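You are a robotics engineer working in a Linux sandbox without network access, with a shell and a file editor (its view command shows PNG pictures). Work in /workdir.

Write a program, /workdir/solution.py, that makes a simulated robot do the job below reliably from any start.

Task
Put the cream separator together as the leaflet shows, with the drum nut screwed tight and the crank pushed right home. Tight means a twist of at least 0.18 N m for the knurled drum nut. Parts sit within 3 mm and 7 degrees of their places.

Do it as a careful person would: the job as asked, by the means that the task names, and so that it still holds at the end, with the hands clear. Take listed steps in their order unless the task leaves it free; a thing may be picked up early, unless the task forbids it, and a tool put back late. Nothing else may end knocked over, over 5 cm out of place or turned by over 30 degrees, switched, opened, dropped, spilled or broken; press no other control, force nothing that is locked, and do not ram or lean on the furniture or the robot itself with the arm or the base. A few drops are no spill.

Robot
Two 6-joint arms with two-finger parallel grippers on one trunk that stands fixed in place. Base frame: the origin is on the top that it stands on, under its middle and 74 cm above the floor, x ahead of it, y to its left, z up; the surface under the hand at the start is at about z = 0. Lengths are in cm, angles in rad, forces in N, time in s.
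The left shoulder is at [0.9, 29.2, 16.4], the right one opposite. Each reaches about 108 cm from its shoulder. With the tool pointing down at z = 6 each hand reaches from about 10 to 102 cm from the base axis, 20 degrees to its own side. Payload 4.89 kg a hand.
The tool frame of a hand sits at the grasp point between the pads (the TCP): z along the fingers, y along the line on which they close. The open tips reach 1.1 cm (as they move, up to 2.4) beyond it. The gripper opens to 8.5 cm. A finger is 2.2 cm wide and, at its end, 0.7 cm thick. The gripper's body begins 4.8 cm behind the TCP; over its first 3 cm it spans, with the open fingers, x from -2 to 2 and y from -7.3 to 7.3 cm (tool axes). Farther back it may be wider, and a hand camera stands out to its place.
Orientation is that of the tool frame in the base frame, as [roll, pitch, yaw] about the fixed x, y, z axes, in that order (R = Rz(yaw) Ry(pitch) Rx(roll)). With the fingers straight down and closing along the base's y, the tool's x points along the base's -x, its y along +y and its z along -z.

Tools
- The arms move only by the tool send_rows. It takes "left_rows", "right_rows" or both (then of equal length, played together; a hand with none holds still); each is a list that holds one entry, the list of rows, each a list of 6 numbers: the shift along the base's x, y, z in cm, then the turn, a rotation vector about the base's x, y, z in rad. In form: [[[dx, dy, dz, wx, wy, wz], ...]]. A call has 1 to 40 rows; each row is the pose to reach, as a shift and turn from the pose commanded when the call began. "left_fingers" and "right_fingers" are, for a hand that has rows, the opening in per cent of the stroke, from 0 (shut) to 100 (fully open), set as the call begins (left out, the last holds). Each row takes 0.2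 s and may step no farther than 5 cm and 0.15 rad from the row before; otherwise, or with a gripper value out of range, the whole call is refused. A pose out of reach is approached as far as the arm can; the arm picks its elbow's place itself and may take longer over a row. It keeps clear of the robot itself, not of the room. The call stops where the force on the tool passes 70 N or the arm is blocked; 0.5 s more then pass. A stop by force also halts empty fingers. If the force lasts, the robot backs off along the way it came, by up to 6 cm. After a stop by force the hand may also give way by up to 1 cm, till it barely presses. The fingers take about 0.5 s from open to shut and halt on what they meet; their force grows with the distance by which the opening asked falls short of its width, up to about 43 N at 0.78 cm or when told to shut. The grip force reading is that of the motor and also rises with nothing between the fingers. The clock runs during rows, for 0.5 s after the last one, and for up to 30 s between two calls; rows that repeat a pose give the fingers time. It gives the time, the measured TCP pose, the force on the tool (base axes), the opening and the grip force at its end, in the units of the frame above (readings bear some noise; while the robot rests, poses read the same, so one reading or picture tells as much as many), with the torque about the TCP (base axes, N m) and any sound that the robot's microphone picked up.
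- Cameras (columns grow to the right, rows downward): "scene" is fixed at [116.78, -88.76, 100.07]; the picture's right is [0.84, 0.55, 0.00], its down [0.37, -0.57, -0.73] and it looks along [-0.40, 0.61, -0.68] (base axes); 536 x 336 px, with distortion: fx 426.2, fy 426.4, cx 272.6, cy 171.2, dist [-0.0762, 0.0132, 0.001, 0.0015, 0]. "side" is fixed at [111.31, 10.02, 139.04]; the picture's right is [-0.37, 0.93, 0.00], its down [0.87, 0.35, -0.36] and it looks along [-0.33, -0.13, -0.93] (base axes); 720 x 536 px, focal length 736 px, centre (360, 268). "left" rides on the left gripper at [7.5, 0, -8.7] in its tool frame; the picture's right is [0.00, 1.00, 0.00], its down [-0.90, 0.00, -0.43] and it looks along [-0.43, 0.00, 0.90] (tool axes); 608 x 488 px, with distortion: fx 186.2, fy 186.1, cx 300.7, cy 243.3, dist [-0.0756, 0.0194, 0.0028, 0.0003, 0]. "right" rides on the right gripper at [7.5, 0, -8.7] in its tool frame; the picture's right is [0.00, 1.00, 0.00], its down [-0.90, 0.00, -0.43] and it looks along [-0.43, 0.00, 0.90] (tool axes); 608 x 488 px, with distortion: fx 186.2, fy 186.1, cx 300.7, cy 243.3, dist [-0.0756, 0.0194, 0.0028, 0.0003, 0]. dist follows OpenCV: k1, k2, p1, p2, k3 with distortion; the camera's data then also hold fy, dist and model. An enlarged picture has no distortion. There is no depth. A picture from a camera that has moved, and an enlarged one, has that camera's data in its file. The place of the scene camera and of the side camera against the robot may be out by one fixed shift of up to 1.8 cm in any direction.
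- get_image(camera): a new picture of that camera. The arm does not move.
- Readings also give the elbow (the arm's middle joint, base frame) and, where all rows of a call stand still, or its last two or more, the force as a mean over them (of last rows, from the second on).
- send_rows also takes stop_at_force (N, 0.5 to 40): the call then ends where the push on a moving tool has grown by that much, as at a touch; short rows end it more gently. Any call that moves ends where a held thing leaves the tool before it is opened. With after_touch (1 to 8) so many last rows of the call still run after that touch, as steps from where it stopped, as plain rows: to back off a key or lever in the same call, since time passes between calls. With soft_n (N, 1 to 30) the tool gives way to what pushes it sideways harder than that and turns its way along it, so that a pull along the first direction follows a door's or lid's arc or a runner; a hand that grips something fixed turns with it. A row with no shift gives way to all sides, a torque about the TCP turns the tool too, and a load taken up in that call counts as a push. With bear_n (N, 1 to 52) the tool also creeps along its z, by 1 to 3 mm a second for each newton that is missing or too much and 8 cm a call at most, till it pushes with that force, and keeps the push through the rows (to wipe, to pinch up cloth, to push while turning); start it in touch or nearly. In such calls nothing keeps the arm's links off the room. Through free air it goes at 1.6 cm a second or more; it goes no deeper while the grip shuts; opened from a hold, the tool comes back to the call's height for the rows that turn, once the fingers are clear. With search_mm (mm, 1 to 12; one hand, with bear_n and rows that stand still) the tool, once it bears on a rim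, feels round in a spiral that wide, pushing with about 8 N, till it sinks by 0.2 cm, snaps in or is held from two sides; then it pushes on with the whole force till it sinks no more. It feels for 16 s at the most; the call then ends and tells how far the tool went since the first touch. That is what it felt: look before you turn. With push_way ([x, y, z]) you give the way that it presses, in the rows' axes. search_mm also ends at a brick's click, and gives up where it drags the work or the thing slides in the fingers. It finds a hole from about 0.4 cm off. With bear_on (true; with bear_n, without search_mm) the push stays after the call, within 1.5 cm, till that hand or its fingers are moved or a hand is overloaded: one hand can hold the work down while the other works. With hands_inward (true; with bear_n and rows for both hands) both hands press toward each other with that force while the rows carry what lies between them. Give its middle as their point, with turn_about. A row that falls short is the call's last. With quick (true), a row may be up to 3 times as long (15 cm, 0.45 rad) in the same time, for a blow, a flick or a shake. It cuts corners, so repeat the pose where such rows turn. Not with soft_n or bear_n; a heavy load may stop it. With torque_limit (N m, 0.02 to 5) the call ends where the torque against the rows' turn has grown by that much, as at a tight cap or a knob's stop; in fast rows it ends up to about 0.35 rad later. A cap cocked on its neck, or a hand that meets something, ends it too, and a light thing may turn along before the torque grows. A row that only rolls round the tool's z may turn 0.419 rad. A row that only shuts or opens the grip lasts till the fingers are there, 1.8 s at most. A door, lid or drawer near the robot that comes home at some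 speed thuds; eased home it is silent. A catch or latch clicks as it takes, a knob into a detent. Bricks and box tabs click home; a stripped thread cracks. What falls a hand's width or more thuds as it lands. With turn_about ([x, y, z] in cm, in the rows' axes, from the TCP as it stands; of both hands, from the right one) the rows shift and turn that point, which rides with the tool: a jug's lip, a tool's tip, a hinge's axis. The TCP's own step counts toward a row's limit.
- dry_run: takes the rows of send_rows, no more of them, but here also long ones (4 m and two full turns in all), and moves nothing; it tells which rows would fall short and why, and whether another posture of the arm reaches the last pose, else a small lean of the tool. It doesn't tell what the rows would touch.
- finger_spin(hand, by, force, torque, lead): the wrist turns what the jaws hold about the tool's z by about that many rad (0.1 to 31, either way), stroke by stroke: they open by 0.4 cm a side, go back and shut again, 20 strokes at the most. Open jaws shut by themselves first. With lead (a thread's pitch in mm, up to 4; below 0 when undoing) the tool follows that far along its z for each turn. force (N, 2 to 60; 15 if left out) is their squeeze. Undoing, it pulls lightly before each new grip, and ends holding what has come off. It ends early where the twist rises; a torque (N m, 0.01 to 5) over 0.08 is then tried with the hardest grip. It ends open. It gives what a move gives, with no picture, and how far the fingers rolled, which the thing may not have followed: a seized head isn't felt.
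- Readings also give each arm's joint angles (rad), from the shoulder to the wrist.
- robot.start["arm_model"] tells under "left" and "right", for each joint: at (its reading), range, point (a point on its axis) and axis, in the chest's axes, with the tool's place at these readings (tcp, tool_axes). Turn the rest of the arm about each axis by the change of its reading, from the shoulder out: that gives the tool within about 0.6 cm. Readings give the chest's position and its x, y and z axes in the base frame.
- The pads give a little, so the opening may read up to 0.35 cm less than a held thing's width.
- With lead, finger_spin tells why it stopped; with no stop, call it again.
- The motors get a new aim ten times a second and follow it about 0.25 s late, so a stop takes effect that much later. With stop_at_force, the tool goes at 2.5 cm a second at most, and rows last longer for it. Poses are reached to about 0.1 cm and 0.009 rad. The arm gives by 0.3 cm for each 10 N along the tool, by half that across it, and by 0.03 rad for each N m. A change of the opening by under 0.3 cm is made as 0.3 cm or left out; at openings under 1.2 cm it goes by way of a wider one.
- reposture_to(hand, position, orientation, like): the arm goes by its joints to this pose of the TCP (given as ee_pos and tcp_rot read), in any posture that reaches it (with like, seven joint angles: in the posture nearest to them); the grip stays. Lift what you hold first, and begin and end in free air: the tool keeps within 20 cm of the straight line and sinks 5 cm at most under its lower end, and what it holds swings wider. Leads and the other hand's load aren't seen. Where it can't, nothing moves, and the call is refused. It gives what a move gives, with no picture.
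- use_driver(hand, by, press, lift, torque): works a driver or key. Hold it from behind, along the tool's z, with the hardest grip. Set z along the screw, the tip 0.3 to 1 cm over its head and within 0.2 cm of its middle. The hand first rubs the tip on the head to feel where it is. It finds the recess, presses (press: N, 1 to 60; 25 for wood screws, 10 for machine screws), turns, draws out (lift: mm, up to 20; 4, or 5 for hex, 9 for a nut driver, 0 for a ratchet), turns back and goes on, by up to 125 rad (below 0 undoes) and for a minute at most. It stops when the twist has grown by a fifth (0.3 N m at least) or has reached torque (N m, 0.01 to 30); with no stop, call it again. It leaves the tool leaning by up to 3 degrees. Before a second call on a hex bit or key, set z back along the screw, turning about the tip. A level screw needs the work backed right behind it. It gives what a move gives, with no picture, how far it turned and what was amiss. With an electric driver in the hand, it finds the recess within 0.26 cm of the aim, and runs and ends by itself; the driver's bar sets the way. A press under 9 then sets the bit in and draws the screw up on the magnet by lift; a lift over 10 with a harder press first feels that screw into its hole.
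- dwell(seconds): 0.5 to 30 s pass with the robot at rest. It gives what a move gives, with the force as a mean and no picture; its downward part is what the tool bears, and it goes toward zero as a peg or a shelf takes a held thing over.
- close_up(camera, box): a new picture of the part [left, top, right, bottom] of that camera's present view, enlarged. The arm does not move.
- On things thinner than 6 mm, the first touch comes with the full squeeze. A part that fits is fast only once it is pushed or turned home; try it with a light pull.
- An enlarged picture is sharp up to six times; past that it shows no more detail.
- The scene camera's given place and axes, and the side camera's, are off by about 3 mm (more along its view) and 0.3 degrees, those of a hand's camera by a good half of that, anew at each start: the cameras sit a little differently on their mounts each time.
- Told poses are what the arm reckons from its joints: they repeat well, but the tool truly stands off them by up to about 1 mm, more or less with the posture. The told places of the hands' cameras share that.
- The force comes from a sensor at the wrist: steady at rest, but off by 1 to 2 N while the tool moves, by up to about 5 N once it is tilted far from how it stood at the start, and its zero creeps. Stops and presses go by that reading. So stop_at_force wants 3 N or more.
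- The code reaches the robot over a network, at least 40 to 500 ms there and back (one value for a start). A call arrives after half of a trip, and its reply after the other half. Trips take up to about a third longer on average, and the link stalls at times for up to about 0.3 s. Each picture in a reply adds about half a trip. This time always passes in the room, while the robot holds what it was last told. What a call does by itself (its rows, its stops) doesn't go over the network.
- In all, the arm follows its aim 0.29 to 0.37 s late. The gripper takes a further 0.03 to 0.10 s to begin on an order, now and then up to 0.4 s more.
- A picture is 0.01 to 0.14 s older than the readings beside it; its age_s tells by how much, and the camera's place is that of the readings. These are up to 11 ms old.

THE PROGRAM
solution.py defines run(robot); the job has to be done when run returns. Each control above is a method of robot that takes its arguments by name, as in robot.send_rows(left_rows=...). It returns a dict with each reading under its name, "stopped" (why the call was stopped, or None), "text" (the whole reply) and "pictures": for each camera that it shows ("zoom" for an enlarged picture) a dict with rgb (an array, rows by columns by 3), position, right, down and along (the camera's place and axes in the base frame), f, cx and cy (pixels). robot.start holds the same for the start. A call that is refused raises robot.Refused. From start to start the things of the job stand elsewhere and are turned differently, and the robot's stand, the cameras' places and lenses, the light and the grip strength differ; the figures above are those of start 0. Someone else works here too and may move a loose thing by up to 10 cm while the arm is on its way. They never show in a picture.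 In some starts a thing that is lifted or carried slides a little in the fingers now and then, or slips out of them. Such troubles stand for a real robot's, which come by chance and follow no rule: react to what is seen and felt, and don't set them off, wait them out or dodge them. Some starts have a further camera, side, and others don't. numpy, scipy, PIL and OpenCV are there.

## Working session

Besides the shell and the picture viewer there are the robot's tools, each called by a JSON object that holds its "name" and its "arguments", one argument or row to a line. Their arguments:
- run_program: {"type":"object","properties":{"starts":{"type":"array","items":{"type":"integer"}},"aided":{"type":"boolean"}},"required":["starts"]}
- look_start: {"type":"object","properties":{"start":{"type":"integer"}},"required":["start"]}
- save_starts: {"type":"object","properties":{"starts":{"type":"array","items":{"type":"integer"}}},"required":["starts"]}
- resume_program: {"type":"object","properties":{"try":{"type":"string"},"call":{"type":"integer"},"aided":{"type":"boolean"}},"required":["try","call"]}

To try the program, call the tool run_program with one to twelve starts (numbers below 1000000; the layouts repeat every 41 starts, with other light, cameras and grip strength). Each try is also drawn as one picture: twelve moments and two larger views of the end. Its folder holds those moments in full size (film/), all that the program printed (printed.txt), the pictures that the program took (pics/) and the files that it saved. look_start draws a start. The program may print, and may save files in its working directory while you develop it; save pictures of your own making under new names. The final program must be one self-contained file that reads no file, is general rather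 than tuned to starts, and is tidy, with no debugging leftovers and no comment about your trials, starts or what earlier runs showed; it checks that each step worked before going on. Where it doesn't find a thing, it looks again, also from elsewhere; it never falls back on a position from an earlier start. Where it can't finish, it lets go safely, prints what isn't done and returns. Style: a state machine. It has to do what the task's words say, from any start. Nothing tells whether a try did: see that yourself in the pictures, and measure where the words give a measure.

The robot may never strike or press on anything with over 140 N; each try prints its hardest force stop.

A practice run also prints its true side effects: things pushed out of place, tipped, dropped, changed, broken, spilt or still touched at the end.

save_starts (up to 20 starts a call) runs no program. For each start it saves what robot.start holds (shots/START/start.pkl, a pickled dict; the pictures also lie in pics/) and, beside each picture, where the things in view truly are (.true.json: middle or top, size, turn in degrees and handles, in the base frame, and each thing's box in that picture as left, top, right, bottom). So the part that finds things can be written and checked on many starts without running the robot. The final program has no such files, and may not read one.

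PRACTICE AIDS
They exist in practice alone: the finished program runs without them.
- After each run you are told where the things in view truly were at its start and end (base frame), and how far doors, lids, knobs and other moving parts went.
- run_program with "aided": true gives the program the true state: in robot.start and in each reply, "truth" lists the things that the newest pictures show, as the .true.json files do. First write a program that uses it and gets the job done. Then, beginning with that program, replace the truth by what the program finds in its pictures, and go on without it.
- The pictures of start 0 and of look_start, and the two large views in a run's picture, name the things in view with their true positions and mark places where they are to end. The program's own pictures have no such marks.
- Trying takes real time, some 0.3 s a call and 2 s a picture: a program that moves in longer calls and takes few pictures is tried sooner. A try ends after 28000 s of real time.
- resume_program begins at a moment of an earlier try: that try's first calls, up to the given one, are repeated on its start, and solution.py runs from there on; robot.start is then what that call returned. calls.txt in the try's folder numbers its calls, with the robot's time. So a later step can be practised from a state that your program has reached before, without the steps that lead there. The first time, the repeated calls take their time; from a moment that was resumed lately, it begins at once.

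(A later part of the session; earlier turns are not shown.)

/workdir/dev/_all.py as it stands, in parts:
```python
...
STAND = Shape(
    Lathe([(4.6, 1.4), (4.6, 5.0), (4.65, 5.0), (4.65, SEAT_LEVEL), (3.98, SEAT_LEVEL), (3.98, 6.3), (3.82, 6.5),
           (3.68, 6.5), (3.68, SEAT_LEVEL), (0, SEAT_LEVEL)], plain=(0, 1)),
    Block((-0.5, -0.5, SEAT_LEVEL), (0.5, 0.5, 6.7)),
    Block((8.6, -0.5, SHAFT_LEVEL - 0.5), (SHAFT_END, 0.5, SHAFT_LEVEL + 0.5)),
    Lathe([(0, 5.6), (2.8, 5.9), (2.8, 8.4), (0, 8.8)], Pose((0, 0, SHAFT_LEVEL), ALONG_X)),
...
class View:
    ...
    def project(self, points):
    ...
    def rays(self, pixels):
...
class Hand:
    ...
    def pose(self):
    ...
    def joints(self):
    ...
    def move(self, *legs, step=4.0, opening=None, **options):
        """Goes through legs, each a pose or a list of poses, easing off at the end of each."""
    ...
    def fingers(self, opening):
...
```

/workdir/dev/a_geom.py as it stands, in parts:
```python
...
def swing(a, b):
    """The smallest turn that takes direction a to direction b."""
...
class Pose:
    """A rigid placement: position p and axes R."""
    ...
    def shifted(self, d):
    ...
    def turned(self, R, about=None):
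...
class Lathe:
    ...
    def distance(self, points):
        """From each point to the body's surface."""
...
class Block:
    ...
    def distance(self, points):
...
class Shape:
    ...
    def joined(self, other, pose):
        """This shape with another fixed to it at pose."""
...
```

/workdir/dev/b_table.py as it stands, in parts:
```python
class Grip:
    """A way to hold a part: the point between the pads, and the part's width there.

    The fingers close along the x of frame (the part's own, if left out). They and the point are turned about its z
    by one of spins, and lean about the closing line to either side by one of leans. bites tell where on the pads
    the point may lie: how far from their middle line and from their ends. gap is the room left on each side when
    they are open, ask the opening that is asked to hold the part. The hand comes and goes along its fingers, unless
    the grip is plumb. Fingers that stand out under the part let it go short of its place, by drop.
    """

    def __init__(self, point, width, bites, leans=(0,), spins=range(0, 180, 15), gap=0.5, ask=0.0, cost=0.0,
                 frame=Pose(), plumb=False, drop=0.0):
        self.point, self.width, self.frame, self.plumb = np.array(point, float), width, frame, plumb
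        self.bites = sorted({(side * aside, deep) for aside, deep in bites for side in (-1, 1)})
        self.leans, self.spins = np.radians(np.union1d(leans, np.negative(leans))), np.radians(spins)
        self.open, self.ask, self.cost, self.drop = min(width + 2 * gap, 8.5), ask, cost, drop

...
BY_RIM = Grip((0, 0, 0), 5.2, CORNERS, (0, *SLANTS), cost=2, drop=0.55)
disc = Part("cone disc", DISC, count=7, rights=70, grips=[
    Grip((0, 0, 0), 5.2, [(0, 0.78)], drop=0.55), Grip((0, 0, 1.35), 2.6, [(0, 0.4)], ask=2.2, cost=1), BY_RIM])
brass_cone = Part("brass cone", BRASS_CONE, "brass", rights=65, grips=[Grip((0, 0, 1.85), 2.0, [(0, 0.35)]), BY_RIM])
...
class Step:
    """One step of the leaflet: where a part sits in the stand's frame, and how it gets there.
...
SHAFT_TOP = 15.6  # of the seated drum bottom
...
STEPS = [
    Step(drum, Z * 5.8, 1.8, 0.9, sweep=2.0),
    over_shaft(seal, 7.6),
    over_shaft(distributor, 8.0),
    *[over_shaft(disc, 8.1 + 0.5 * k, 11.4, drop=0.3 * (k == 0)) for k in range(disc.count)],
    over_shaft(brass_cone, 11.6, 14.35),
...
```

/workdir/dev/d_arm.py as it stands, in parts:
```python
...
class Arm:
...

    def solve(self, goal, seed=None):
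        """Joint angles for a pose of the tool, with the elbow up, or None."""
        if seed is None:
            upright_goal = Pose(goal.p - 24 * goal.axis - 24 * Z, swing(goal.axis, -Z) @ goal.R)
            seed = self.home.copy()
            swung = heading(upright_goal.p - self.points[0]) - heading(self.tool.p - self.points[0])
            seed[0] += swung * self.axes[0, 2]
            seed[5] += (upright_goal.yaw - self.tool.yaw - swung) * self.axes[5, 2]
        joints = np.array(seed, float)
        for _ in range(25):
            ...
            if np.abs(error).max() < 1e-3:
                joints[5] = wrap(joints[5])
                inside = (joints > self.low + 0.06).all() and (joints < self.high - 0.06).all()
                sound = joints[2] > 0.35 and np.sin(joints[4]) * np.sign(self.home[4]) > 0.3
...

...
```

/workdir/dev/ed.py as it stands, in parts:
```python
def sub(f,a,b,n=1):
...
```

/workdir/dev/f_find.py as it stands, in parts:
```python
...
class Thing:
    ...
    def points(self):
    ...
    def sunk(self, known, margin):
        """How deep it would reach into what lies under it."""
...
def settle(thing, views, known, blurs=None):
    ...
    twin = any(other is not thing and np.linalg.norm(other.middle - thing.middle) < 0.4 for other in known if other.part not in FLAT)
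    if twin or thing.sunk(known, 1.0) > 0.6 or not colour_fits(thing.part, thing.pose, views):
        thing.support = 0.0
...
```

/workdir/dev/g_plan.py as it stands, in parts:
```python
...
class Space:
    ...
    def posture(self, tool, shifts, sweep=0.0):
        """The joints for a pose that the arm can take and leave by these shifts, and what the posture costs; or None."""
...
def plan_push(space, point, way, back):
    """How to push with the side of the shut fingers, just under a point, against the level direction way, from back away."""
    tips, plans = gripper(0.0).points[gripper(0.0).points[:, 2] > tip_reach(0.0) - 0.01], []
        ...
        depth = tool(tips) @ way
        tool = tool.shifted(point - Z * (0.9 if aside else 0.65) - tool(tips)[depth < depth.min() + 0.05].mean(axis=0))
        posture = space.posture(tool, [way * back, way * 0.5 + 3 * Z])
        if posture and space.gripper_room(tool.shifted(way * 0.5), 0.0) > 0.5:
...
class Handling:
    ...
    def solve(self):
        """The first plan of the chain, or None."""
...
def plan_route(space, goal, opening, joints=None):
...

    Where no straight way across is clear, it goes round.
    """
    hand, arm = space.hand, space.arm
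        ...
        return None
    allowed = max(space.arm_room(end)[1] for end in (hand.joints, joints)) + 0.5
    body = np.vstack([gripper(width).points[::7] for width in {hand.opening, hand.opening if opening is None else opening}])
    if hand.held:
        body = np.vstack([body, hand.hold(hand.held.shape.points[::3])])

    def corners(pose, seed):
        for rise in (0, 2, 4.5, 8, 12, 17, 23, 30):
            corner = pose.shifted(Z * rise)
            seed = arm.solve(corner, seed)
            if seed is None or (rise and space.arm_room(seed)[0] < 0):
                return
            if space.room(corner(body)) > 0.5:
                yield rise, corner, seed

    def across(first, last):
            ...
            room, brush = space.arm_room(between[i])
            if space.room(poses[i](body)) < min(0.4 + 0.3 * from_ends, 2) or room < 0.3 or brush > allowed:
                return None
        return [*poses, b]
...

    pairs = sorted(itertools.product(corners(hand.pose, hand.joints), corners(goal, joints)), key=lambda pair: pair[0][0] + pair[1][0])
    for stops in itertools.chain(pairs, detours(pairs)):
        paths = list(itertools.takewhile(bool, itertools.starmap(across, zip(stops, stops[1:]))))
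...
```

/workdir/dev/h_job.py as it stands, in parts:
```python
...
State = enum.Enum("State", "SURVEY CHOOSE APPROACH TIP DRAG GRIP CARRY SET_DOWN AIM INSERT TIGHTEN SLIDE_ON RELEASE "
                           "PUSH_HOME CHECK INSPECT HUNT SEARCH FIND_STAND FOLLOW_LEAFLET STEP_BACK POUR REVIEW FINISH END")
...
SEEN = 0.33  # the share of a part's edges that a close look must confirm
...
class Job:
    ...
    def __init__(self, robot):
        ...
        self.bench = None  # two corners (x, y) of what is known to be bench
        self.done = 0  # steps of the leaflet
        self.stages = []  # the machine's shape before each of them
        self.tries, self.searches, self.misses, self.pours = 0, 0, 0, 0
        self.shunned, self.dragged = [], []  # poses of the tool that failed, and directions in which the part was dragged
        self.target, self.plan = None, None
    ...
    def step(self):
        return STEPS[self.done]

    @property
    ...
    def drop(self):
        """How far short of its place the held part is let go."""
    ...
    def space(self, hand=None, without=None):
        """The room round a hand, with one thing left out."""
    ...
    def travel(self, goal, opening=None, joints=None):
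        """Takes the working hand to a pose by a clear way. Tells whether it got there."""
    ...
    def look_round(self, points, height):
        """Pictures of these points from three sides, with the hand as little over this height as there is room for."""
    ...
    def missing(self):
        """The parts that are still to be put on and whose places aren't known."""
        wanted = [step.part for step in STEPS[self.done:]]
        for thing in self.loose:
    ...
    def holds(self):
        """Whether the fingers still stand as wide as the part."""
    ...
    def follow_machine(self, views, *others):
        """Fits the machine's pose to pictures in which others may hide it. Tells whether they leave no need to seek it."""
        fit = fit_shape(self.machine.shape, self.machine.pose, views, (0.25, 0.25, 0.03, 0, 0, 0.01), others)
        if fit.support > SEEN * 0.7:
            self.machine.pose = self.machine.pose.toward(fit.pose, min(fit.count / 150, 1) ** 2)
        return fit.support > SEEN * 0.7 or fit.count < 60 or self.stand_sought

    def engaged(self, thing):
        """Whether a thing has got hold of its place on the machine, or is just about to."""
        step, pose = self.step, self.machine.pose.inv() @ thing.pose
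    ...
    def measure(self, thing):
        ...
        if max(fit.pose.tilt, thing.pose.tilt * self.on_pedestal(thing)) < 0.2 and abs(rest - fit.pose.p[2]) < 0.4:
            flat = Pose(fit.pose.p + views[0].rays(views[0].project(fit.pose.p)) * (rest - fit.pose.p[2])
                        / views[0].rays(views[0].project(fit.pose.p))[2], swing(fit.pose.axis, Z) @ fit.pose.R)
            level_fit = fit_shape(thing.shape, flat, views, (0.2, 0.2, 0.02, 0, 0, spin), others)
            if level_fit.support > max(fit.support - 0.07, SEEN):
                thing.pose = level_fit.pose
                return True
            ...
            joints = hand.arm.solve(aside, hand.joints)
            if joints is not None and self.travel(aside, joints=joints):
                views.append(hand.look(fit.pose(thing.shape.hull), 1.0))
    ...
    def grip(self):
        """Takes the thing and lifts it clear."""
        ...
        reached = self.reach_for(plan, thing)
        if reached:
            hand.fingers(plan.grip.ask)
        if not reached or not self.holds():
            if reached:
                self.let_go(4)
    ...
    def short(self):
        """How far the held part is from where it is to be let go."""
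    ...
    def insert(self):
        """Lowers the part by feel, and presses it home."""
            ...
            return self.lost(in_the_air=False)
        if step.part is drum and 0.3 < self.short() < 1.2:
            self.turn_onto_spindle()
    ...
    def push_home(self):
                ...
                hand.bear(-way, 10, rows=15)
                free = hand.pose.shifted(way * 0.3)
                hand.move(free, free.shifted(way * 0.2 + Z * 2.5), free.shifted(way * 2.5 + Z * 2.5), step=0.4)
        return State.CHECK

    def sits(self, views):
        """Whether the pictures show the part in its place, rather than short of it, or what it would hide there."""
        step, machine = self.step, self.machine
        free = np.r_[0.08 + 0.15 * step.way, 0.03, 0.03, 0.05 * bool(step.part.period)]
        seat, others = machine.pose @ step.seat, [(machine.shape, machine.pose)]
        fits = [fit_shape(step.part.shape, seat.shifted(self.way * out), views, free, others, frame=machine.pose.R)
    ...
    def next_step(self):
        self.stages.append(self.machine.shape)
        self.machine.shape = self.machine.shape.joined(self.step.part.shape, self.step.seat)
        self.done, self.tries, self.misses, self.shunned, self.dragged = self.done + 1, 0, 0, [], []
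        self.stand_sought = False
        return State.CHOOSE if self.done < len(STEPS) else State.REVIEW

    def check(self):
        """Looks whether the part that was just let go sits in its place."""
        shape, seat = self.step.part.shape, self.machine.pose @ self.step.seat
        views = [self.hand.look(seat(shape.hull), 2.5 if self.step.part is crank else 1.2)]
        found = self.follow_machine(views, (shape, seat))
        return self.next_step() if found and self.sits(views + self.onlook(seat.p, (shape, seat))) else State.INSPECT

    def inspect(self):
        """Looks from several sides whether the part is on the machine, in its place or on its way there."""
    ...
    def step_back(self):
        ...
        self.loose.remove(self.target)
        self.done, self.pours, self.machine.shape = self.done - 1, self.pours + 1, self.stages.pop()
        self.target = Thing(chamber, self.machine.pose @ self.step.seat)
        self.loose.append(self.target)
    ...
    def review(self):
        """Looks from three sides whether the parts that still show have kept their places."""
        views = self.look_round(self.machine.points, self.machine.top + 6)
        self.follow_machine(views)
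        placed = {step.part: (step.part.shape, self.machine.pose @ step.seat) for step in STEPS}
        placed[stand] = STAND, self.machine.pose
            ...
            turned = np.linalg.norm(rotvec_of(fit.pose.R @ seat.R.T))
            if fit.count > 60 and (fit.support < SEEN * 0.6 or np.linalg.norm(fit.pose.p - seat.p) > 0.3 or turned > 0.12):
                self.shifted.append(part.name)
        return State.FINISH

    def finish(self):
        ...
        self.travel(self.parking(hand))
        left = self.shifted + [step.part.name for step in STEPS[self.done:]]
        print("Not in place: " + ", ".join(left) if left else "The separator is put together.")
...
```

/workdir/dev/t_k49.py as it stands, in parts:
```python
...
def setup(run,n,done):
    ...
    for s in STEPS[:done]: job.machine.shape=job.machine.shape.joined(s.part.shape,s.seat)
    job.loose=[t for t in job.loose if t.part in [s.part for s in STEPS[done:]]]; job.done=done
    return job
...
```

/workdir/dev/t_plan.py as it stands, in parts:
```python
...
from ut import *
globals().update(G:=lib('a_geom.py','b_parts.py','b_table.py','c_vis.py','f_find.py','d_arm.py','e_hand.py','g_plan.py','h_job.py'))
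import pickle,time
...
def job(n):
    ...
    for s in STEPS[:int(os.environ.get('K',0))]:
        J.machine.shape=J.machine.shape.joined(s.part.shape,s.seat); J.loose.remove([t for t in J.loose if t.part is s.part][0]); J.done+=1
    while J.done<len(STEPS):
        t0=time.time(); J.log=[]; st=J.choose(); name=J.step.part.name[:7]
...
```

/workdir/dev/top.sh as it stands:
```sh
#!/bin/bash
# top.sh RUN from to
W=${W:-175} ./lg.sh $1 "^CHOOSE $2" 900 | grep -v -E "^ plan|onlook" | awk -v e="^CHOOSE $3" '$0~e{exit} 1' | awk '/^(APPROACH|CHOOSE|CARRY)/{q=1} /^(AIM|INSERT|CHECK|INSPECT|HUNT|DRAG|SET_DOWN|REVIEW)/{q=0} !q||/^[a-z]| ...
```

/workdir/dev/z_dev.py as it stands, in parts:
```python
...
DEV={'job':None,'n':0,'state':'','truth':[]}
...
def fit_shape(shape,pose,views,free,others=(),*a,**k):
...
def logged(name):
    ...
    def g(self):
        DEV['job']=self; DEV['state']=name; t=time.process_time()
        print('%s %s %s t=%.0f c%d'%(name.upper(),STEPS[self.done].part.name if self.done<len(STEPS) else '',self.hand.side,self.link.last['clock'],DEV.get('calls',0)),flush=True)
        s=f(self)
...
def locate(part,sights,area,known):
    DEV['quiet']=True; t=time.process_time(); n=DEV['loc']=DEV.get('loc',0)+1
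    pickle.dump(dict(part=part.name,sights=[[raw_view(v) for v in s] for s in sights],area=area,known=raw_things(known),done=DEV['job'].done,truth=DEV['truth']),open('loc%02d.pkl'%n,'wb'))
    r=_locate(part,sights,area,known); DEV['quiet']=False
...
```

```bash
cd /workdir/dev; for r in 045_start70 045_start73; do ./top.sh $r drum seal | cut -c1-190 | head -24; echo; done; cat c_vis.py | sed -n '/^def fit_shape/,/^def calibrate/p'
```

```text
AIM drum bottom right t=128
 fit stand s0.40 n585 d[0.01,0.05,-0.04] -> [50.46,12.8,-0.01] y94 t0.0 err [0.01,-0.16,0.03] t0
 fit drum bottom s0.56 n602 d[-0.03,-0.06,0.04] -> [50.28,12.64,8.16] y48 t0.7 err [0.04,-0.07,-0.04] t0
 c61  {saf: 4.0} -> [50.47,12.94,16.21] w1.20 F[-0.4,-0.6,0.8] load [50.56,12.82,7.01] y49 t0.3 
 c62  {bear_n: 8.0,search_mm: 3.0} -> [50.63,13.15,15.94] w1.16 F[-0.2,-0.9,6.9] load [50.71,12.96,6.74] y47 t0.6 the right tool went since the first touch: [0.18,0.22,-0.26]
 c63  {saf: 6.0} -> [50.71,13.16,15.87] w1.16 F[1.7,-2.5,0.4] load [50.81,13.02,6.67] y49 t0.4 
drum bottom: it doesn't go on
AIM drum bottom right t=154
 fit stand s0.41 n589 d[-0.0,-0.02,-0.01] -> [50.46,12.78,-0.02] y94 t0.0 err [0.0,-0.18,0.02] t0
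 fit drum bottom s0.55 n604 d[-0.39,-0.16,0.28] -> [50.16,13.14,7.89] y50 t2.8 err [-0.01,-0.1,-0.02] t3
 c68  {saf: 4.0} -> [50.45,12.8,15.94] w1.16 F[-0.3,-0.2,1.0] load [50.53,12.73,7.01] y50 t0.0 
 c69  {bear_n: 8.0,search_mm: 3.0} -> [50.44,12.98,15.71] w1.16 F[-0.6,-0.2,6.9] load [50.55,12.85,6.78] y51 t0.4 the right tool went since the first touch: [0.01,0.19,-0.24]
 c70  {saf: 6.0} -> [50.55,12.97,15.64] w1.16 F[2.4,-0.9,0.6] load [50.66,12.9,6.71] y49 t0.2 
drum bottom: it doesn't go on
AIM drum bottom right t=177
 fit stand s0.43 n593 d[0.0,-0.01,0.0] -> [50.46,12.76,-0.02] y94 t0.0 err [0.0,-0.19,0.03] t0
 fit drum bottom s0.54 n602 d[-0.19,-0.11,0.22] -> [50.28,13.0,7.85] y50 t1.7 err [0.03,-0.11,0.05] t2
 c75  {saf: 4.0} -> [50.34,12.87,15.61] w1.16 F[-0.4,-0.7,0.6] load [50.46,12.73,6.9] y50 t0.3 
 c76  {bear_n: 5.0,torque_limit: 0.1} -> [50.32,12.91,15.62] w1.16 F[-0.1,-0.7,3.4] load [50.42,12.74,6.91] y31 t0.3 
 c77  {bear_n: 5.0,torque_limit: 0.1} -> [50.34,12.92,15.56] w1.16 F[0.2,-0.5,3.2] load [50.38,12.76,6.85] y13 t0.0 
 c78  {bear_n: 5.0,torque_limit: 0.1} -> [50.31,12.91,15.2] w1.16 F[0.2,0.3,-1.0] load [50.3,12.78,6.49] y-5 t0.2 
 c79  {bear_n: 5.0,torque_limit: 0.1} -> [50.41,12.85,14.69] w1.20 F[-0.4,0.0,-1.1] load [50.35,12.76,5.98] y-12 t0.5 stopped in row 5 (right hand): the torque grew by the amo
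 c81  {bear_n: 8.0} -> [50.41,12.92,14.48] w1.20 F[-1.3,-0.4,5.4] load [50.39,12.79,5.77] y-9 t0.2 
 c82  {f: 25.88} -> [50.42,12.91,14.48] w2.20 F[-0.2,-0.3,0.3] load [50.4,12.8,5.77] y-9 t0.3 

AIM drum bottom right t=127
 fit stand s0.48 n432 d[0.01,0.06,-0.03] -> [46.24,3.41,-0.06] y78 t0.0 err [0.1,0.11,-0.01] t0
 fit drum bottom s0.55 n509 d[0.2,-0.06,-0.0] -> [46.52,3.29,8.08] y56 t0.2 err [0.11,0.09,-0.02] t0
 c61  {saf: 4.0} -> [46.03,3.5,16.25] w1.20 F[-0.2,-0.4,0.9] load [46.25,3.46,6.99] y56 t0.2 
 c62  {bear_n: 8.0,search_mm: 3.0} -> [46.21,3.66,16.0] w1.15 F[-0.3,-0.3,6.6] load [46.29,3.66,6.74] y57 t0.7 the right tool went since the first touch: [0.15,0.16,-0.24]
 c63  {saf: 6.0} -> [46.13,3.62,15.98] w1.15 F[-2.7,0.5,1.4] load [46.3,3.6,6.72] y55 t0.2 
drum bottom: it doesn't go on
AIM drum bottom right t=153
 fit stand s0.50 n430 d[-0.01,0.0,-0.01] -> [46.23,3.41,-0.07] y78 t0.0 err [0.08,0.12,-0.03] t0
 fit drum bottom s0.55 n504 d[-0.02,-0.17,0.13] -> [46.53,3.35,7.69] y55 t1.7 err [0.08,0.08,-0.01] t2
 c68  {saf: 4.0} -> [46.1,3.38,16.01] w1.15 F[-0.1,-0.1,0.6] load [46.22,3.35,6.88] y55 t0.4 
 c69  {bear_n: 5.0,torque_limit: 0.1} -> [46.11,3.37,16.04] w1.15 F[-0.8,-1.1,4.5] load [46.23,3.32,6.91] y37 t0.3 
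 c70  {bear_n: 5.0,torque_limit: 0.1} -> [46.15,3.39,16.01] w1.15 F[-0.4,-1.7,5.0] load [46.24,3.26,6.88] y18 t0.5 
 c71  {bear_n: 5.0,torque_limit: 0.1} -> [46.11,3.38,15.91] w1.15 F[0.3,-1.0,3.1] load [46.21,3.24,6.78] y-0 t0.2 
 c72  {bear_n: 5.0,torque_limit: 0.1} -> [46.14,3.38,15.32] w1.20 F[0.5,-0.1,-0.8] load [46.23,3.23,6.19] y-14 t0.1 stopped in row 8 (right hand): the torque grew by the amoun
 c74  {bear_n: 8.0} -> [46.15,3.34,14.9] w1.20 F[-0.6,-1.1,4.9] load [46.22,3.22,5.77] y-11 t0.1 
 c75  {f: 25.88} -> [46.15,3.34,14.89] w2.21 F[-0.1,-0.3,0.5] load [46.22,3.22,5.76] y-11 t0.1 
CHECK drum bottom right t=172
 fit stand s0.36 n514 d[0.01,-0.04,0.0] -> [46.24,3.37,-0.07] y78 t0.0 err [0.09,0.07,-0.02] t0
 fit drum bottom s0.59 n575 d[-0.05,-0.05,0.0] -> [46.19,3.32,5.73] y78 t0.1 err [0.09,0.02,-0.07] t0
 fit stand s0.45 n1171 d[0.0,0.0,0.0] -> [46.24,3.37,-0.07] y78 t0.0 err [0.09,0.07,-0.02] t0

def fit_shape(shape, pose, views, free, others=(), blurs=WIDE[1:], frame=np.eye(3)):
    """Fits a shape to pictures. free gives how far its pose is in doubt: three shifts and turns in the axes of frame.

    The cameras' places disagree a little, so each picture is lined up by itself for the support of a fine fit.
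    """
    fit = align(shape, pose, views, free, others, blurs, frame)
    if len(views) > 1 and blurs[-1] == WIDE[-1] and np.any(free):
        singles = [align(shape, fit.pose, [view], (0.06, 0.06, 0.06, 0, 0, 0), others, WIDE[-2:], frame) for view in views]
        fit.support = np.average([single.support for single in singles], weights=[single.count + 1e-9 for single in singles])
    return fit


def fit_anew(shape, pose, views, free, others=(), frame=np.eye(3)):
    """The best fit from a pose that may be well off, and from poses strewn round it."""
    best, chance = fit_shape(shape, pose, views, free, others, frame=frame), np.random.default_rng(0)
    for attempt in range(13):
        if best.support > 0.55:
            break
        step = chance.normal(0, np.minimum(1.5 * np.array(free), np.repeat([0.35, 0.15], 3))) * (attempt > 0)
        fit = fit_shape(shape, pose.shifted(frame @ step[:3]).turned(turn(frame @ step[3:])), views, free, others, WIDE, frame)
        best = fit if fit.support > best.support + 0.03 else best
    return best


def calibrate(shape, pose, views):
```

```bash
cd /workdir; rm -rf dev_bak8; cp -r dev dev_bak8; cd dev; cat > e25.py <<'E'
from ed import *
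# arm: margin of the joints' ranges
sub('d_arm.py','''    def solve(self, goal, seed=None):
        """Joint angles for a pose of the tool, with the elbow up, or None."""''','''    def solve(self, goal, seed=None, margin=0.06):
        """Joint angles for a pose of the tool, with the elbow up and this far inside their ranges, or None."""''')
sub('d_arm.py','(joints > self.low + 0.06).all() and (joints < self.high - 0.06).all()','(joints > self.low + margin).all() and (joints < self.high - margin).all()')
# routes
sub('g_plan.py','''    Where no straight way across is clear, it goes round.
''','''    Where no straight way across is clear, it goes round. An arm that starts with too little room has to gain some.
''')
sub('g_plan.py','''    allowed = max(space.arm_room(end)[1] for end in (hand.joints, joints)) + 0.5
''','''    allowed, cramped = max(space.arm_room(end)[1] for end in (hand.joints, joints)) + 0.5, space.arm_room(hand.joints)[0] - 0.2
''')
sub('g_plan.py','''    if hand.held:
        body = np.vstack([body, hand.hold(hand.held.shape.points[::3])])

    def corners(pose, seed):
        for rise in (0, 2, 4.5, 8, 12, 17, 23, 30):
            corner = pose.shifted(Z * rise)
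            seed = arm.solve(corner, seed)
            if seed is None or (rise and space.arm_room(seed)[0] < 0):
                return
            if space.room(corner(body)) > 0.5:
                yield rise, corner, seed
''','''    palm = body[body[:, 2] < -4.5]
    if hand.held:
        body = np.vstack([body, hand.hold(hand.held.shape.points[::3])])

    def corners(pose, seed):
        arm_room, palm_room, clear = min(space.arm_room(seed)[0] - 0.2, 0), min(space.room(pose(palm)) - 0.3, 1), False
        for rise in np.arange(21) * 1.5:
            corner = pose.shifted(Z * rise)
            seed, room = arm.solve(corner, seed, -0.01) if rise else seed, space.room(corner(body))
            if seed is None or space.arm_room(seed)[0] < arm_room or space.room(corner(palm)) < palm_room or room < 0.3 * clear - 0.1 * (not clear) * np.inf:
                return
            clear |= room > 0.5
            if room > 0.5 and rise in (0, 1.5, 3, 4.5, 7.5, 12, 16.5, 22.5, 30):
                yield rise, corner, seed
''')
sub('g_plan.py','''            if seed is None or space.arm_room(seed)[0] < arm_room or space.room(corner(palm)) < palm_room or room < 0.3 * clear - 0.1 * (not clear) * np.inf:
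''','''            if seed is None or space.arm_room(seed)[0] < arm_room or space.room(corner(palm)) < palm_room or (clear and room < 0.4):
''')
sub('g_plan.py','''            if space.room(poses[i](body)) < min(0.4 + 0.3 * from_ends, 2) or room < 0.3 or brush > allowed:
''','''            needed = min(cramped + 0.1 * np.linalg.norm(poses[i].p - hand.pose.p), 0.3)
            if space.room(poses[i](body)) < min(0.4 + 0.3 * from_ends, 2) or room < needed or brush > allowed:
''')
sub('g_plan.py','''    pairs = sorted(itertools.product(corners(hand.pose, hand.joints), corners(goal, joints)), key=lambda pair: pair[0][0] + pair[1][0])
''','''    starts = list(corners(hand.pose, hand.joints)) or [(0, hand.pose, hand.joints)]
    pairs = sorted(itertools.product(starts, corners(goal, joints)), key=lambda pair: pair[0][0] + pair[1][0])
''')
# the push on the crank
sub('g_plan.py','''point - Z * (0.9 if aside else 0.65) - tool(tips)''','''point - Z * 1.1 - tool(tips)''')
sub('g_plan.py','''    """How to push with the side of the shut fingers, just under a point, against the level direction way, from back away."""''',
'''    """How to push on the crank's hub at a point with the side of the shut fingers, against way, from back away.

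    The tips reach down past the hub, so that they can't wedge in its hole.
    """''')
sub('h_job.py','''                free = hand.pose.shifted(way * 0.3)
                hand.move(free, free.shifted(way * 0.2 + Z * 2.5), free.shifted(way * 2.5 + Z * 2.5), step=0.4)
''','''                hand.move(hand.pose.shifted(way * 0.45), step=0.4)
                above = hand.pose.shifted(way * 0.2 + Z * 2.9)
                if hand.move(above, step=0.4, stop_at_force=5.0):
                    hand.fingers(1.5)
                hand.move(above, above.shifted(way * 2.3), step=1.0)
''')
sub('g_plan.py','posture = space.posture(tool, [way * back, way * 0.5 + 3 * Z])','posture = space.posture(tool, [way * back, way * 0.6 + 3 * Z])')
# measure
sub('h_job.py','''            flat = Pose(fit.pose.p + views[0].rays(views[0].project(fit.pose.p)) * (rest - fit.pose.p[2])
                        / views[0].rays(views[0].project(fit.pose.p))[2], swing(fit.pose.axis, Z) @ fit.pose.R)
            level_fit = fit_shape(thing.shape, flat, views, (0.2, 0.2, 0.02, 0, 0, spin), others)
            if level_fit.support > max(fit.support - 0.07, SEEN):
''','''            pivot = fit.pose(Z * 7 * (thing.part is stopper))  # of the stopper, little but the handle shows
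            flat, ray = fit.pose.turned(swing(fit.pose.axis, Z), pivot), pivot - views[0].eye
            flat = flat.shifted(ray * (rest - flat.p[2]) / ray[2])
            level_fit = fit_shape(thing.shape, flat, views, (0.2, 0.2, 0.02, 0, 0, spin), others)
            if level_fit.support > max(fit.support - (0.2 if thing.part is stopper else 0.07), SEEN):
''')
sub('h_job.py','if joints is not None and self.travel(aside, joints=joints):','if joints is not None and abs(joints[5] - hand.joints[5]) < 2 and self.travel(aside, joints=joints):')
# the covers are aimed at the stand's axis
sub('h_job.py','''        """Fits the machine's pose to pictures in which others may hide it. Tells whether they leave no need to seek it."""
        fit = fit_shape(self.machine.shape, self.machine.pose, views, (0.25, 0.25, 0.03, 0, 0, 0.01), others)
        if fit.support > SEEN * 0.7:
''','''        """Fits the machine's pose to pictures in which others may hide it. Tells whether they leave no need to seek it.

        The loose parts at its top have play; so that this doesn't add up, a small shift of theirs doesn't count.
        """
        fit = fit_shape(self.machine.shape, self.machine.pose, views, (0.25, 0.25, 0.03, 0, 0, 0.01), others)
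        play = 0.45 * bool(self.todo and self.step.seat.p[2] > SHAFT_TOP)
        if fit.support > SEEN * 0.7 and np.linalg.norm(fit.pose.p - self.machine.pose.p) > play:
''')
sub('h_job.py','''        step, machine = self.step, self.machine
        free = np.r_[0.08 + 0.15 * step.way, 0.03, 0.03, 0.05 * bool(step.part.period)]
''','''        step, machine = self.step, copy.copy(self.machine)
        if step.seat.p[2] > SHAFT_TOP:
            machine.pose = fit_shape(machine.shape, machine.pose, views, (0.08, 0.08, 0.05, 0, 0, 0),
                                     [(step.part.shape, machine.pose @ step.seat)]).pose
        free = np.r_[0.08 + 0.15 * step.way, 0.03, 0.03, 0.05 * bool(step.part.period)]
''')
# the band grip shuts by stages
sub('h_job.py','''        if reached:
            hand.fingers(plan.grip.ask)
        if not reached or not self.holds():''','''        if reached:
            for opening in np.linspace(plan.grip.open, plan.grip.ask, plan.grip.stages + 1)[1:]:
                hand.fingers(opening)
        if not reached or not self.holds():''')
sub('b_table.py','''they are open, ask the opening that is asked to hold the part. The hand comes and goes along its fingers, unless
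    the grip is plumb. Fingers that stand out under the part let it go short of its place, by drop.''',
'''they are open, ask the opening that is asked to hold the part; tips that ride up a cone shut in several stages.
    The hand comes and goes along its fingers, unless the grip is plumb. Fingers that stand out under the part let it
    go short of its place, by drop.''')
sub('b_table.py','frame=Pose(), plumb=False, drop=0.0):','frame=Pose(), plumb=False, drop=0.0, stages=1):')
sub('b_table.py','self.open, self.ask, self.cost, self.drop = min(width + 2 * gap, 8.5), ask, cost, drop','self.open, self.ask, self.stages, self.cost, self.drop = min(width + 2 * gap, 8.5), ask, stages, cost, drop')
sub('b_table.py','[(0, 0.4)], ask=2.2, cost=1), BY_RIM])','[(0, 0.4)], ask=2.2, stages=4, cost=1), BY_RIM])')
# the drum lands on its spindle
sub('b_table.py','Step(drum, Z * 5.8, 1.8, 0.9, sweep=2.0)','Step(drum, Z * 5.8, 1.9, 1.1, sweep=2.0)')
sub('h_job.py','0.3 < self.short() < 1.2:','0.3 < self.short() < 1.6:')
# a stopper can't stick through the machine
sub('f_find.py','''    if twin or thing.sunk(known, 1.0) > 0.6 or''','''    stem = thing.pose(np.outer(np.arange(0.6, 7, 0.05), Z))
    pierces = thing.part is stopper and any(other.shape.distance(other.pose, stem).min() < 0 for other in known if other.part is stand)
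    if twin or pierces or thing.sunk(known, 1.0) > 0.6 or''')
# steps may be taken up again
sub('h_job.py','''        self.done = 0  # steps of the leaflet
        self.stages = []  # the machine's shape before each of them
        self.tries, self.searches, self.misses, self.pours = 0, 0, 0, 0
''','''        self.todo = list(STEPS)
        self.tries, self.searches, self.misses, self.pours, self.reviews = 0, 0, 0, 0, 0
''')
sub('h_job.py','return STEPS[self.done]\n','return self.todo[0]\n')
sub('h_job.py','wanted = [step.part for step in STEPS[self.done:]]','wanted = [step.part for step in self.todo]')
sub('h_job.py','''        self.stages.append(self.machine.shape)
        self.machine.shape = self.machine.shape.joined(self.step.part.shape, self.step.seat)
        self.done, self.tries, self.misses, self.shunned, self.dragged = self.done + 1, 0, 0, [], []
        self.stand_sought = False
        return State.CHOOSE if self.done < len(STEPS) else State.REVIEW
''','''        self.machine.shape = self.machine.shape.joined(self.step.part.shape, self.step.seat)
        self.todo.pop(0)
        self.tries, self.misses, self.shunned, self.dragged, self.stand_sought = 0, 0, [], [], False
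        return State.CHOOSE if self.todo else State.REVIEW

    def reopen(self, part):
        """Makes the step of a part that was put on the present one again."""
        self.todo.insert(0, next(step for step in STEPS if step.part is part))
        self.machine.shape = STAND
        for step in STEPS:
            if step not in self.todo:
                self.machine.shape = self.machine.shape.joined(step.part.shape, step.seat)
''')
sub('h_job.py','''        self.done, self.pours, self.machine.shape = self.done - 1, self.pours + 1, self.stages.pop()
''','''        self.reopen(chamber)
        self.pours += 1
''')
sub('h_job.py','''        """Looks from three sides whether the parts that still show have kept their places."""
        views = self.look_round(self.machine.points, self.machine.top + 6)
        self.follow_machine(views)
''','''        """Looks from three sides whether the parts that still show have kept their places, and sees to those on the outside."""
        views = self.look_round(self.machine.points, self.machine.top + 6)
        self.follow_machine(views)
        self.shifted, self.reviews = [], self.reviews + 1
''')
sub('h_job.py','''> 0.3 or turned > 0.12):
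                self.shifted.append(part.name)
        return State.FINISH
''','''> 0.3 or turned > 0.11):
                self.shifted.append(part)
        if self.reviews < 4 and self.shifted and self.shifted[0] in (stopper, crank):
            self.reopen(self.shifted.pop(0))
            return State.INSPECT
        return State.FINISH
''')
sub('h_job.py','left = self.shifted + [step.part.name for step in STEPS[self.done:]]','left = [part.name for part in self.shifted + [step.part for step in self.todo]]')
# dev tools
sub('z_dev.py',"STEPS[self.done].part.name if self.done<len(STEPS) else ''","self.step.part.name if self.todo else ''")
sub('z_dev.py',"done=DEV['job'].done","done=len(STEPS)-len(DEV['job'].todo)")
sub('t_plan.py',"[0]); J.done+=1","[0]); J.todo.pop(0)")
sub('t_plan.py',"while J.done<len(STEPS):","while J.todo:")
sub('t_k49.py',"job.done=done","job.todo=list(STEPS[done:])")
E
python3 e25.py; grep -n "\.done" *.py | grep -v -E "^(e[0-9]|_all|e_fix)" | cut -c1-160; sed -n '50,70p' t_plan.py; sed -n '/^class Pose/,/^class /p' a_geom.py | grep -n -A4 "def turned"
```

```text
t_crank.py:4:    J.machine.shape=J.machine.shape.joined(s.part.shape,s.seat); J.loose.remove([t for t in J.loose if t.part is s.part][0]); J.done+=1
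t_crank2.py:5:    J.machine.shape=J.machine.shape.joined(s.part.shape,s.seat); J.loose.remove([t for t in J.loose if t.part is s.part][0]); J.done+=1
t_plan.py:60:        J.machine.shape=J.machine.shape.joined(J.step.part.shape,J.step.seat); J.done+=1; J.tries=0
t_seat.py:5:        J.machine.shape=J.machine.shape.joined(s.part.shape,s.seat); J.loose.remove([t for t in J.loose if t.part is s.part][0]); J.done+=1
t_w10.py:6:    J.machine.shape=J.machine.shape.joined(s.part.shape,s.seat); J.done+=1
t_why.py:23:    J=make(n,f); k=[s.part for s in STEPS].index(part); J.done=k
y_seat.py:12:        for s in STEPS[self.done:-1]: s.seat=s.seat.shifted(Z*d)
y_skip.py:4:    s=_survey(self); self.done=SKIP; return s
                if q:
                    J.travel(q.tool.shifted(Z*2),joints=q.joints); t.pose=q.tool@h.hold; s+='%.0f/t%.0f@%d,%d'%(np.degrees(lean_of(q.tool)),np.degrees(t.pose.tilt),*t.middle[:2])
                    if t.part.period==0: t.pose=Pose([*t.pose.p[:2],J.space().floor(t.pose.p[None])[0]],swing(t.pose.axis,Z)@t.pose.R)
                    else: t.pose=t.pose.shifted(-Z*.15)
                    J.loose.append(t); J.tries+=1
                    if J.tries<4: h.held=None; out.append(s+''.join(J.log)); continue
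            h.held=None
        else: s=name+':NONE'
        if time.time()-t0>3: s+='(%.0fs)'%(time.time()-t0)
        if J.log or 'NONE' in s or 'DOWN' in s or '(' in s or (name!='seal' and (p.cost>1.5 or lean_of(p.tool)>.5)) or J.tries: out.append(s+''.join(J.log))
        J.machine.shape=J.machine.shape.joined(J.step.part.shape,J.step.seat); J.done+=1; J.tries=0
    print(n,'%.0fs'%(time.time()-T0),' '.join(out),flush=True)
if __name__=='__main__':
    ns=[int(a) for a in sys.argv[1:]] or [0,3,7,12,13,20,21,25,28,31,34,38]
    Pool(2).map(job,ns,1)
19:    def turned(self, R, about=None):
20-        about = self.p if about is None else np.asarray(about, float)
21-        return Pose(about + R @ (self.p - about), R @ self.R)
22-
23-    def toward(self, other, share):
```

```bash
cd /workdir/dev; ls; sed -n 50,70p t_plan.py; cat mk.sh; wc -l *.py | tail -40
```

```text
_all.py
a_geom.py
b_parts.py
b_table.py
c_vis.py
d_arm.py
e1.py
e10.py
e11.py
e12.py
e13.py
e14.py
e15.py
e16.py
e17.py
e18.py
e19.py
e2.py
e20.py
e21.py
e22.py
e23.py
e24.py
e25.py
e3.py
e4.py
e5.py
e6.py
e7.py
e8.py
e9.py
e_fix1.py
e_fix2.py
e_fix3.py
e_fix4.py
e_fix5.py
e_hand.py
ed.py
f_find.py
fl.sh
g_leaf.py
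g_more.py
g_parts.py
g_plan.py
g_stand.py
geofit.py
h_job.py
lg.sh
lib0.py
mk.sh
ortho.py
t1.py
t_anchor.py
t_arm.py
t_armov.py
t_bias.py
t_brush.py
t_c70.py
t_c76.py
t_crank.py
t_crank2.py
t_det.py
t_det2.py
t_drum.py
t_fix.py
t_k47.py
t_k49.py
t_leaf.py
t_lean.py
t_loc0.py
t_mem.py
t_mos.py
t_mos2.py
t_n53.py
t_nr.py
t_plan.py
t_pour.py
t_push.py
t_rep.py
t_route.py
t_s2.py
t_seat.py
t_slide.py
t_st58.py
t_stat.py
t_tab.py
t_tilt.py
t_v.py
t_w10.py
t_w42.py
t_w9.py
t_why.py
t_x.py
top.sh
ut.py
x_lib.py
y_k.py
y_pour.py
y_seat.py
y_skip.py
y_touch.py
y_tq.py
z_dev.py
                if q:
                    J.travel(q.tool.shifted(Z*2),joints=q.joints); t.pose=q.tool@h.hold; s+='%.0f/t%.0f@%d,%d'%(np.degrees(lean_of(q.tool)),np.degrees(t.pose.tilt),*t.middle[:2])
                    if t.part.period==0: t.pose=Pose([*t.pose.p[:2],J.space().floor(t.pose.p[None])[0]],swing(t.pose.axis,Z)@t.pose.R)
                    else: t.pose=t.pose.shifted(-Z*.15)
                    J.loose.append(t); J.tries+=1
                    if J.tries<4: h.held=None; out.append(s+''.join(J.log)); continue
            h.held=None
        else: s=name+':NONE'
        if time.time()-t0>3: s+='(%.0fs)'%(time.time()-t0)
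        if J.log or 'NONE' in s or 'DOWN' in s or '(' in s or (name!='seal' and (p.cost>1.5 or lean_of(p.tool)>.5)) or J.tries: out.append(s+''.join(J.log))
        J.machine.shape=J.machine.shape.joined(J.step.part.shape,J.step.seat); J.done+=1; J.tries=0
    print(n,'%.0fs'%(time.time()-T0),' '.join(out),flush=True)
if __name__=='__main__':
    ns=[int(a) for a in sys.argv[1:]] or [0,3,7,12,13,20,21,25,28,31,34,38]
    Pool(2).map(job,ns,1)
#!/bin/bash
# ./mk.sh [extra dev files]; no extras = the final program
cd /workdir/dev; cat a_geom.py b_parts.py b_table.py c_vis.py f_find.py d_arm.py e_hand.py g_plan.py h_job.py "$@" > /workdir/solution.py
python3 -m pyflakes /workdir/solution.py 2>/dev/null | head; python3 -c "import ast;ast.parse(open('/workdir/solution.py').read())"
     6 t_drum.py
    13 t_fix.py
    25 t_k47.py
    25 t_k49.py
    10 t_leaf.py
    14 t_lean.py
     9 t_loc0.py
    13 t_mem.py
    11 t_mos.py
    15 t_mos2.py
    18 t_n53.py
    15 t_nr.py
    64 t_plan.py
    24 t_pour.py
     8 t_push.py
    11 t_rep.py
    26 t_route.py
    12 t_s2.py
    19 t_seat.py
    12 t_slide.py
    17 t_st58.py
    14 t_stat.py
    17 t_tab.py
    13 t_tilt.py
    24 t_v.py
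    26 t_w10.py
     9 t_w42.py
    14 t_w9.py
    31 t_why.py
     8 t_x.py
    42 ut.py
    74 x_lib.py
     1 y_k.py
     7 y_pour.py
    18 y_seat.py
     5 y_skip.py
    25 y_touch.py
    17 y_tq.py
    95 z_dev.py
  7479 total
```

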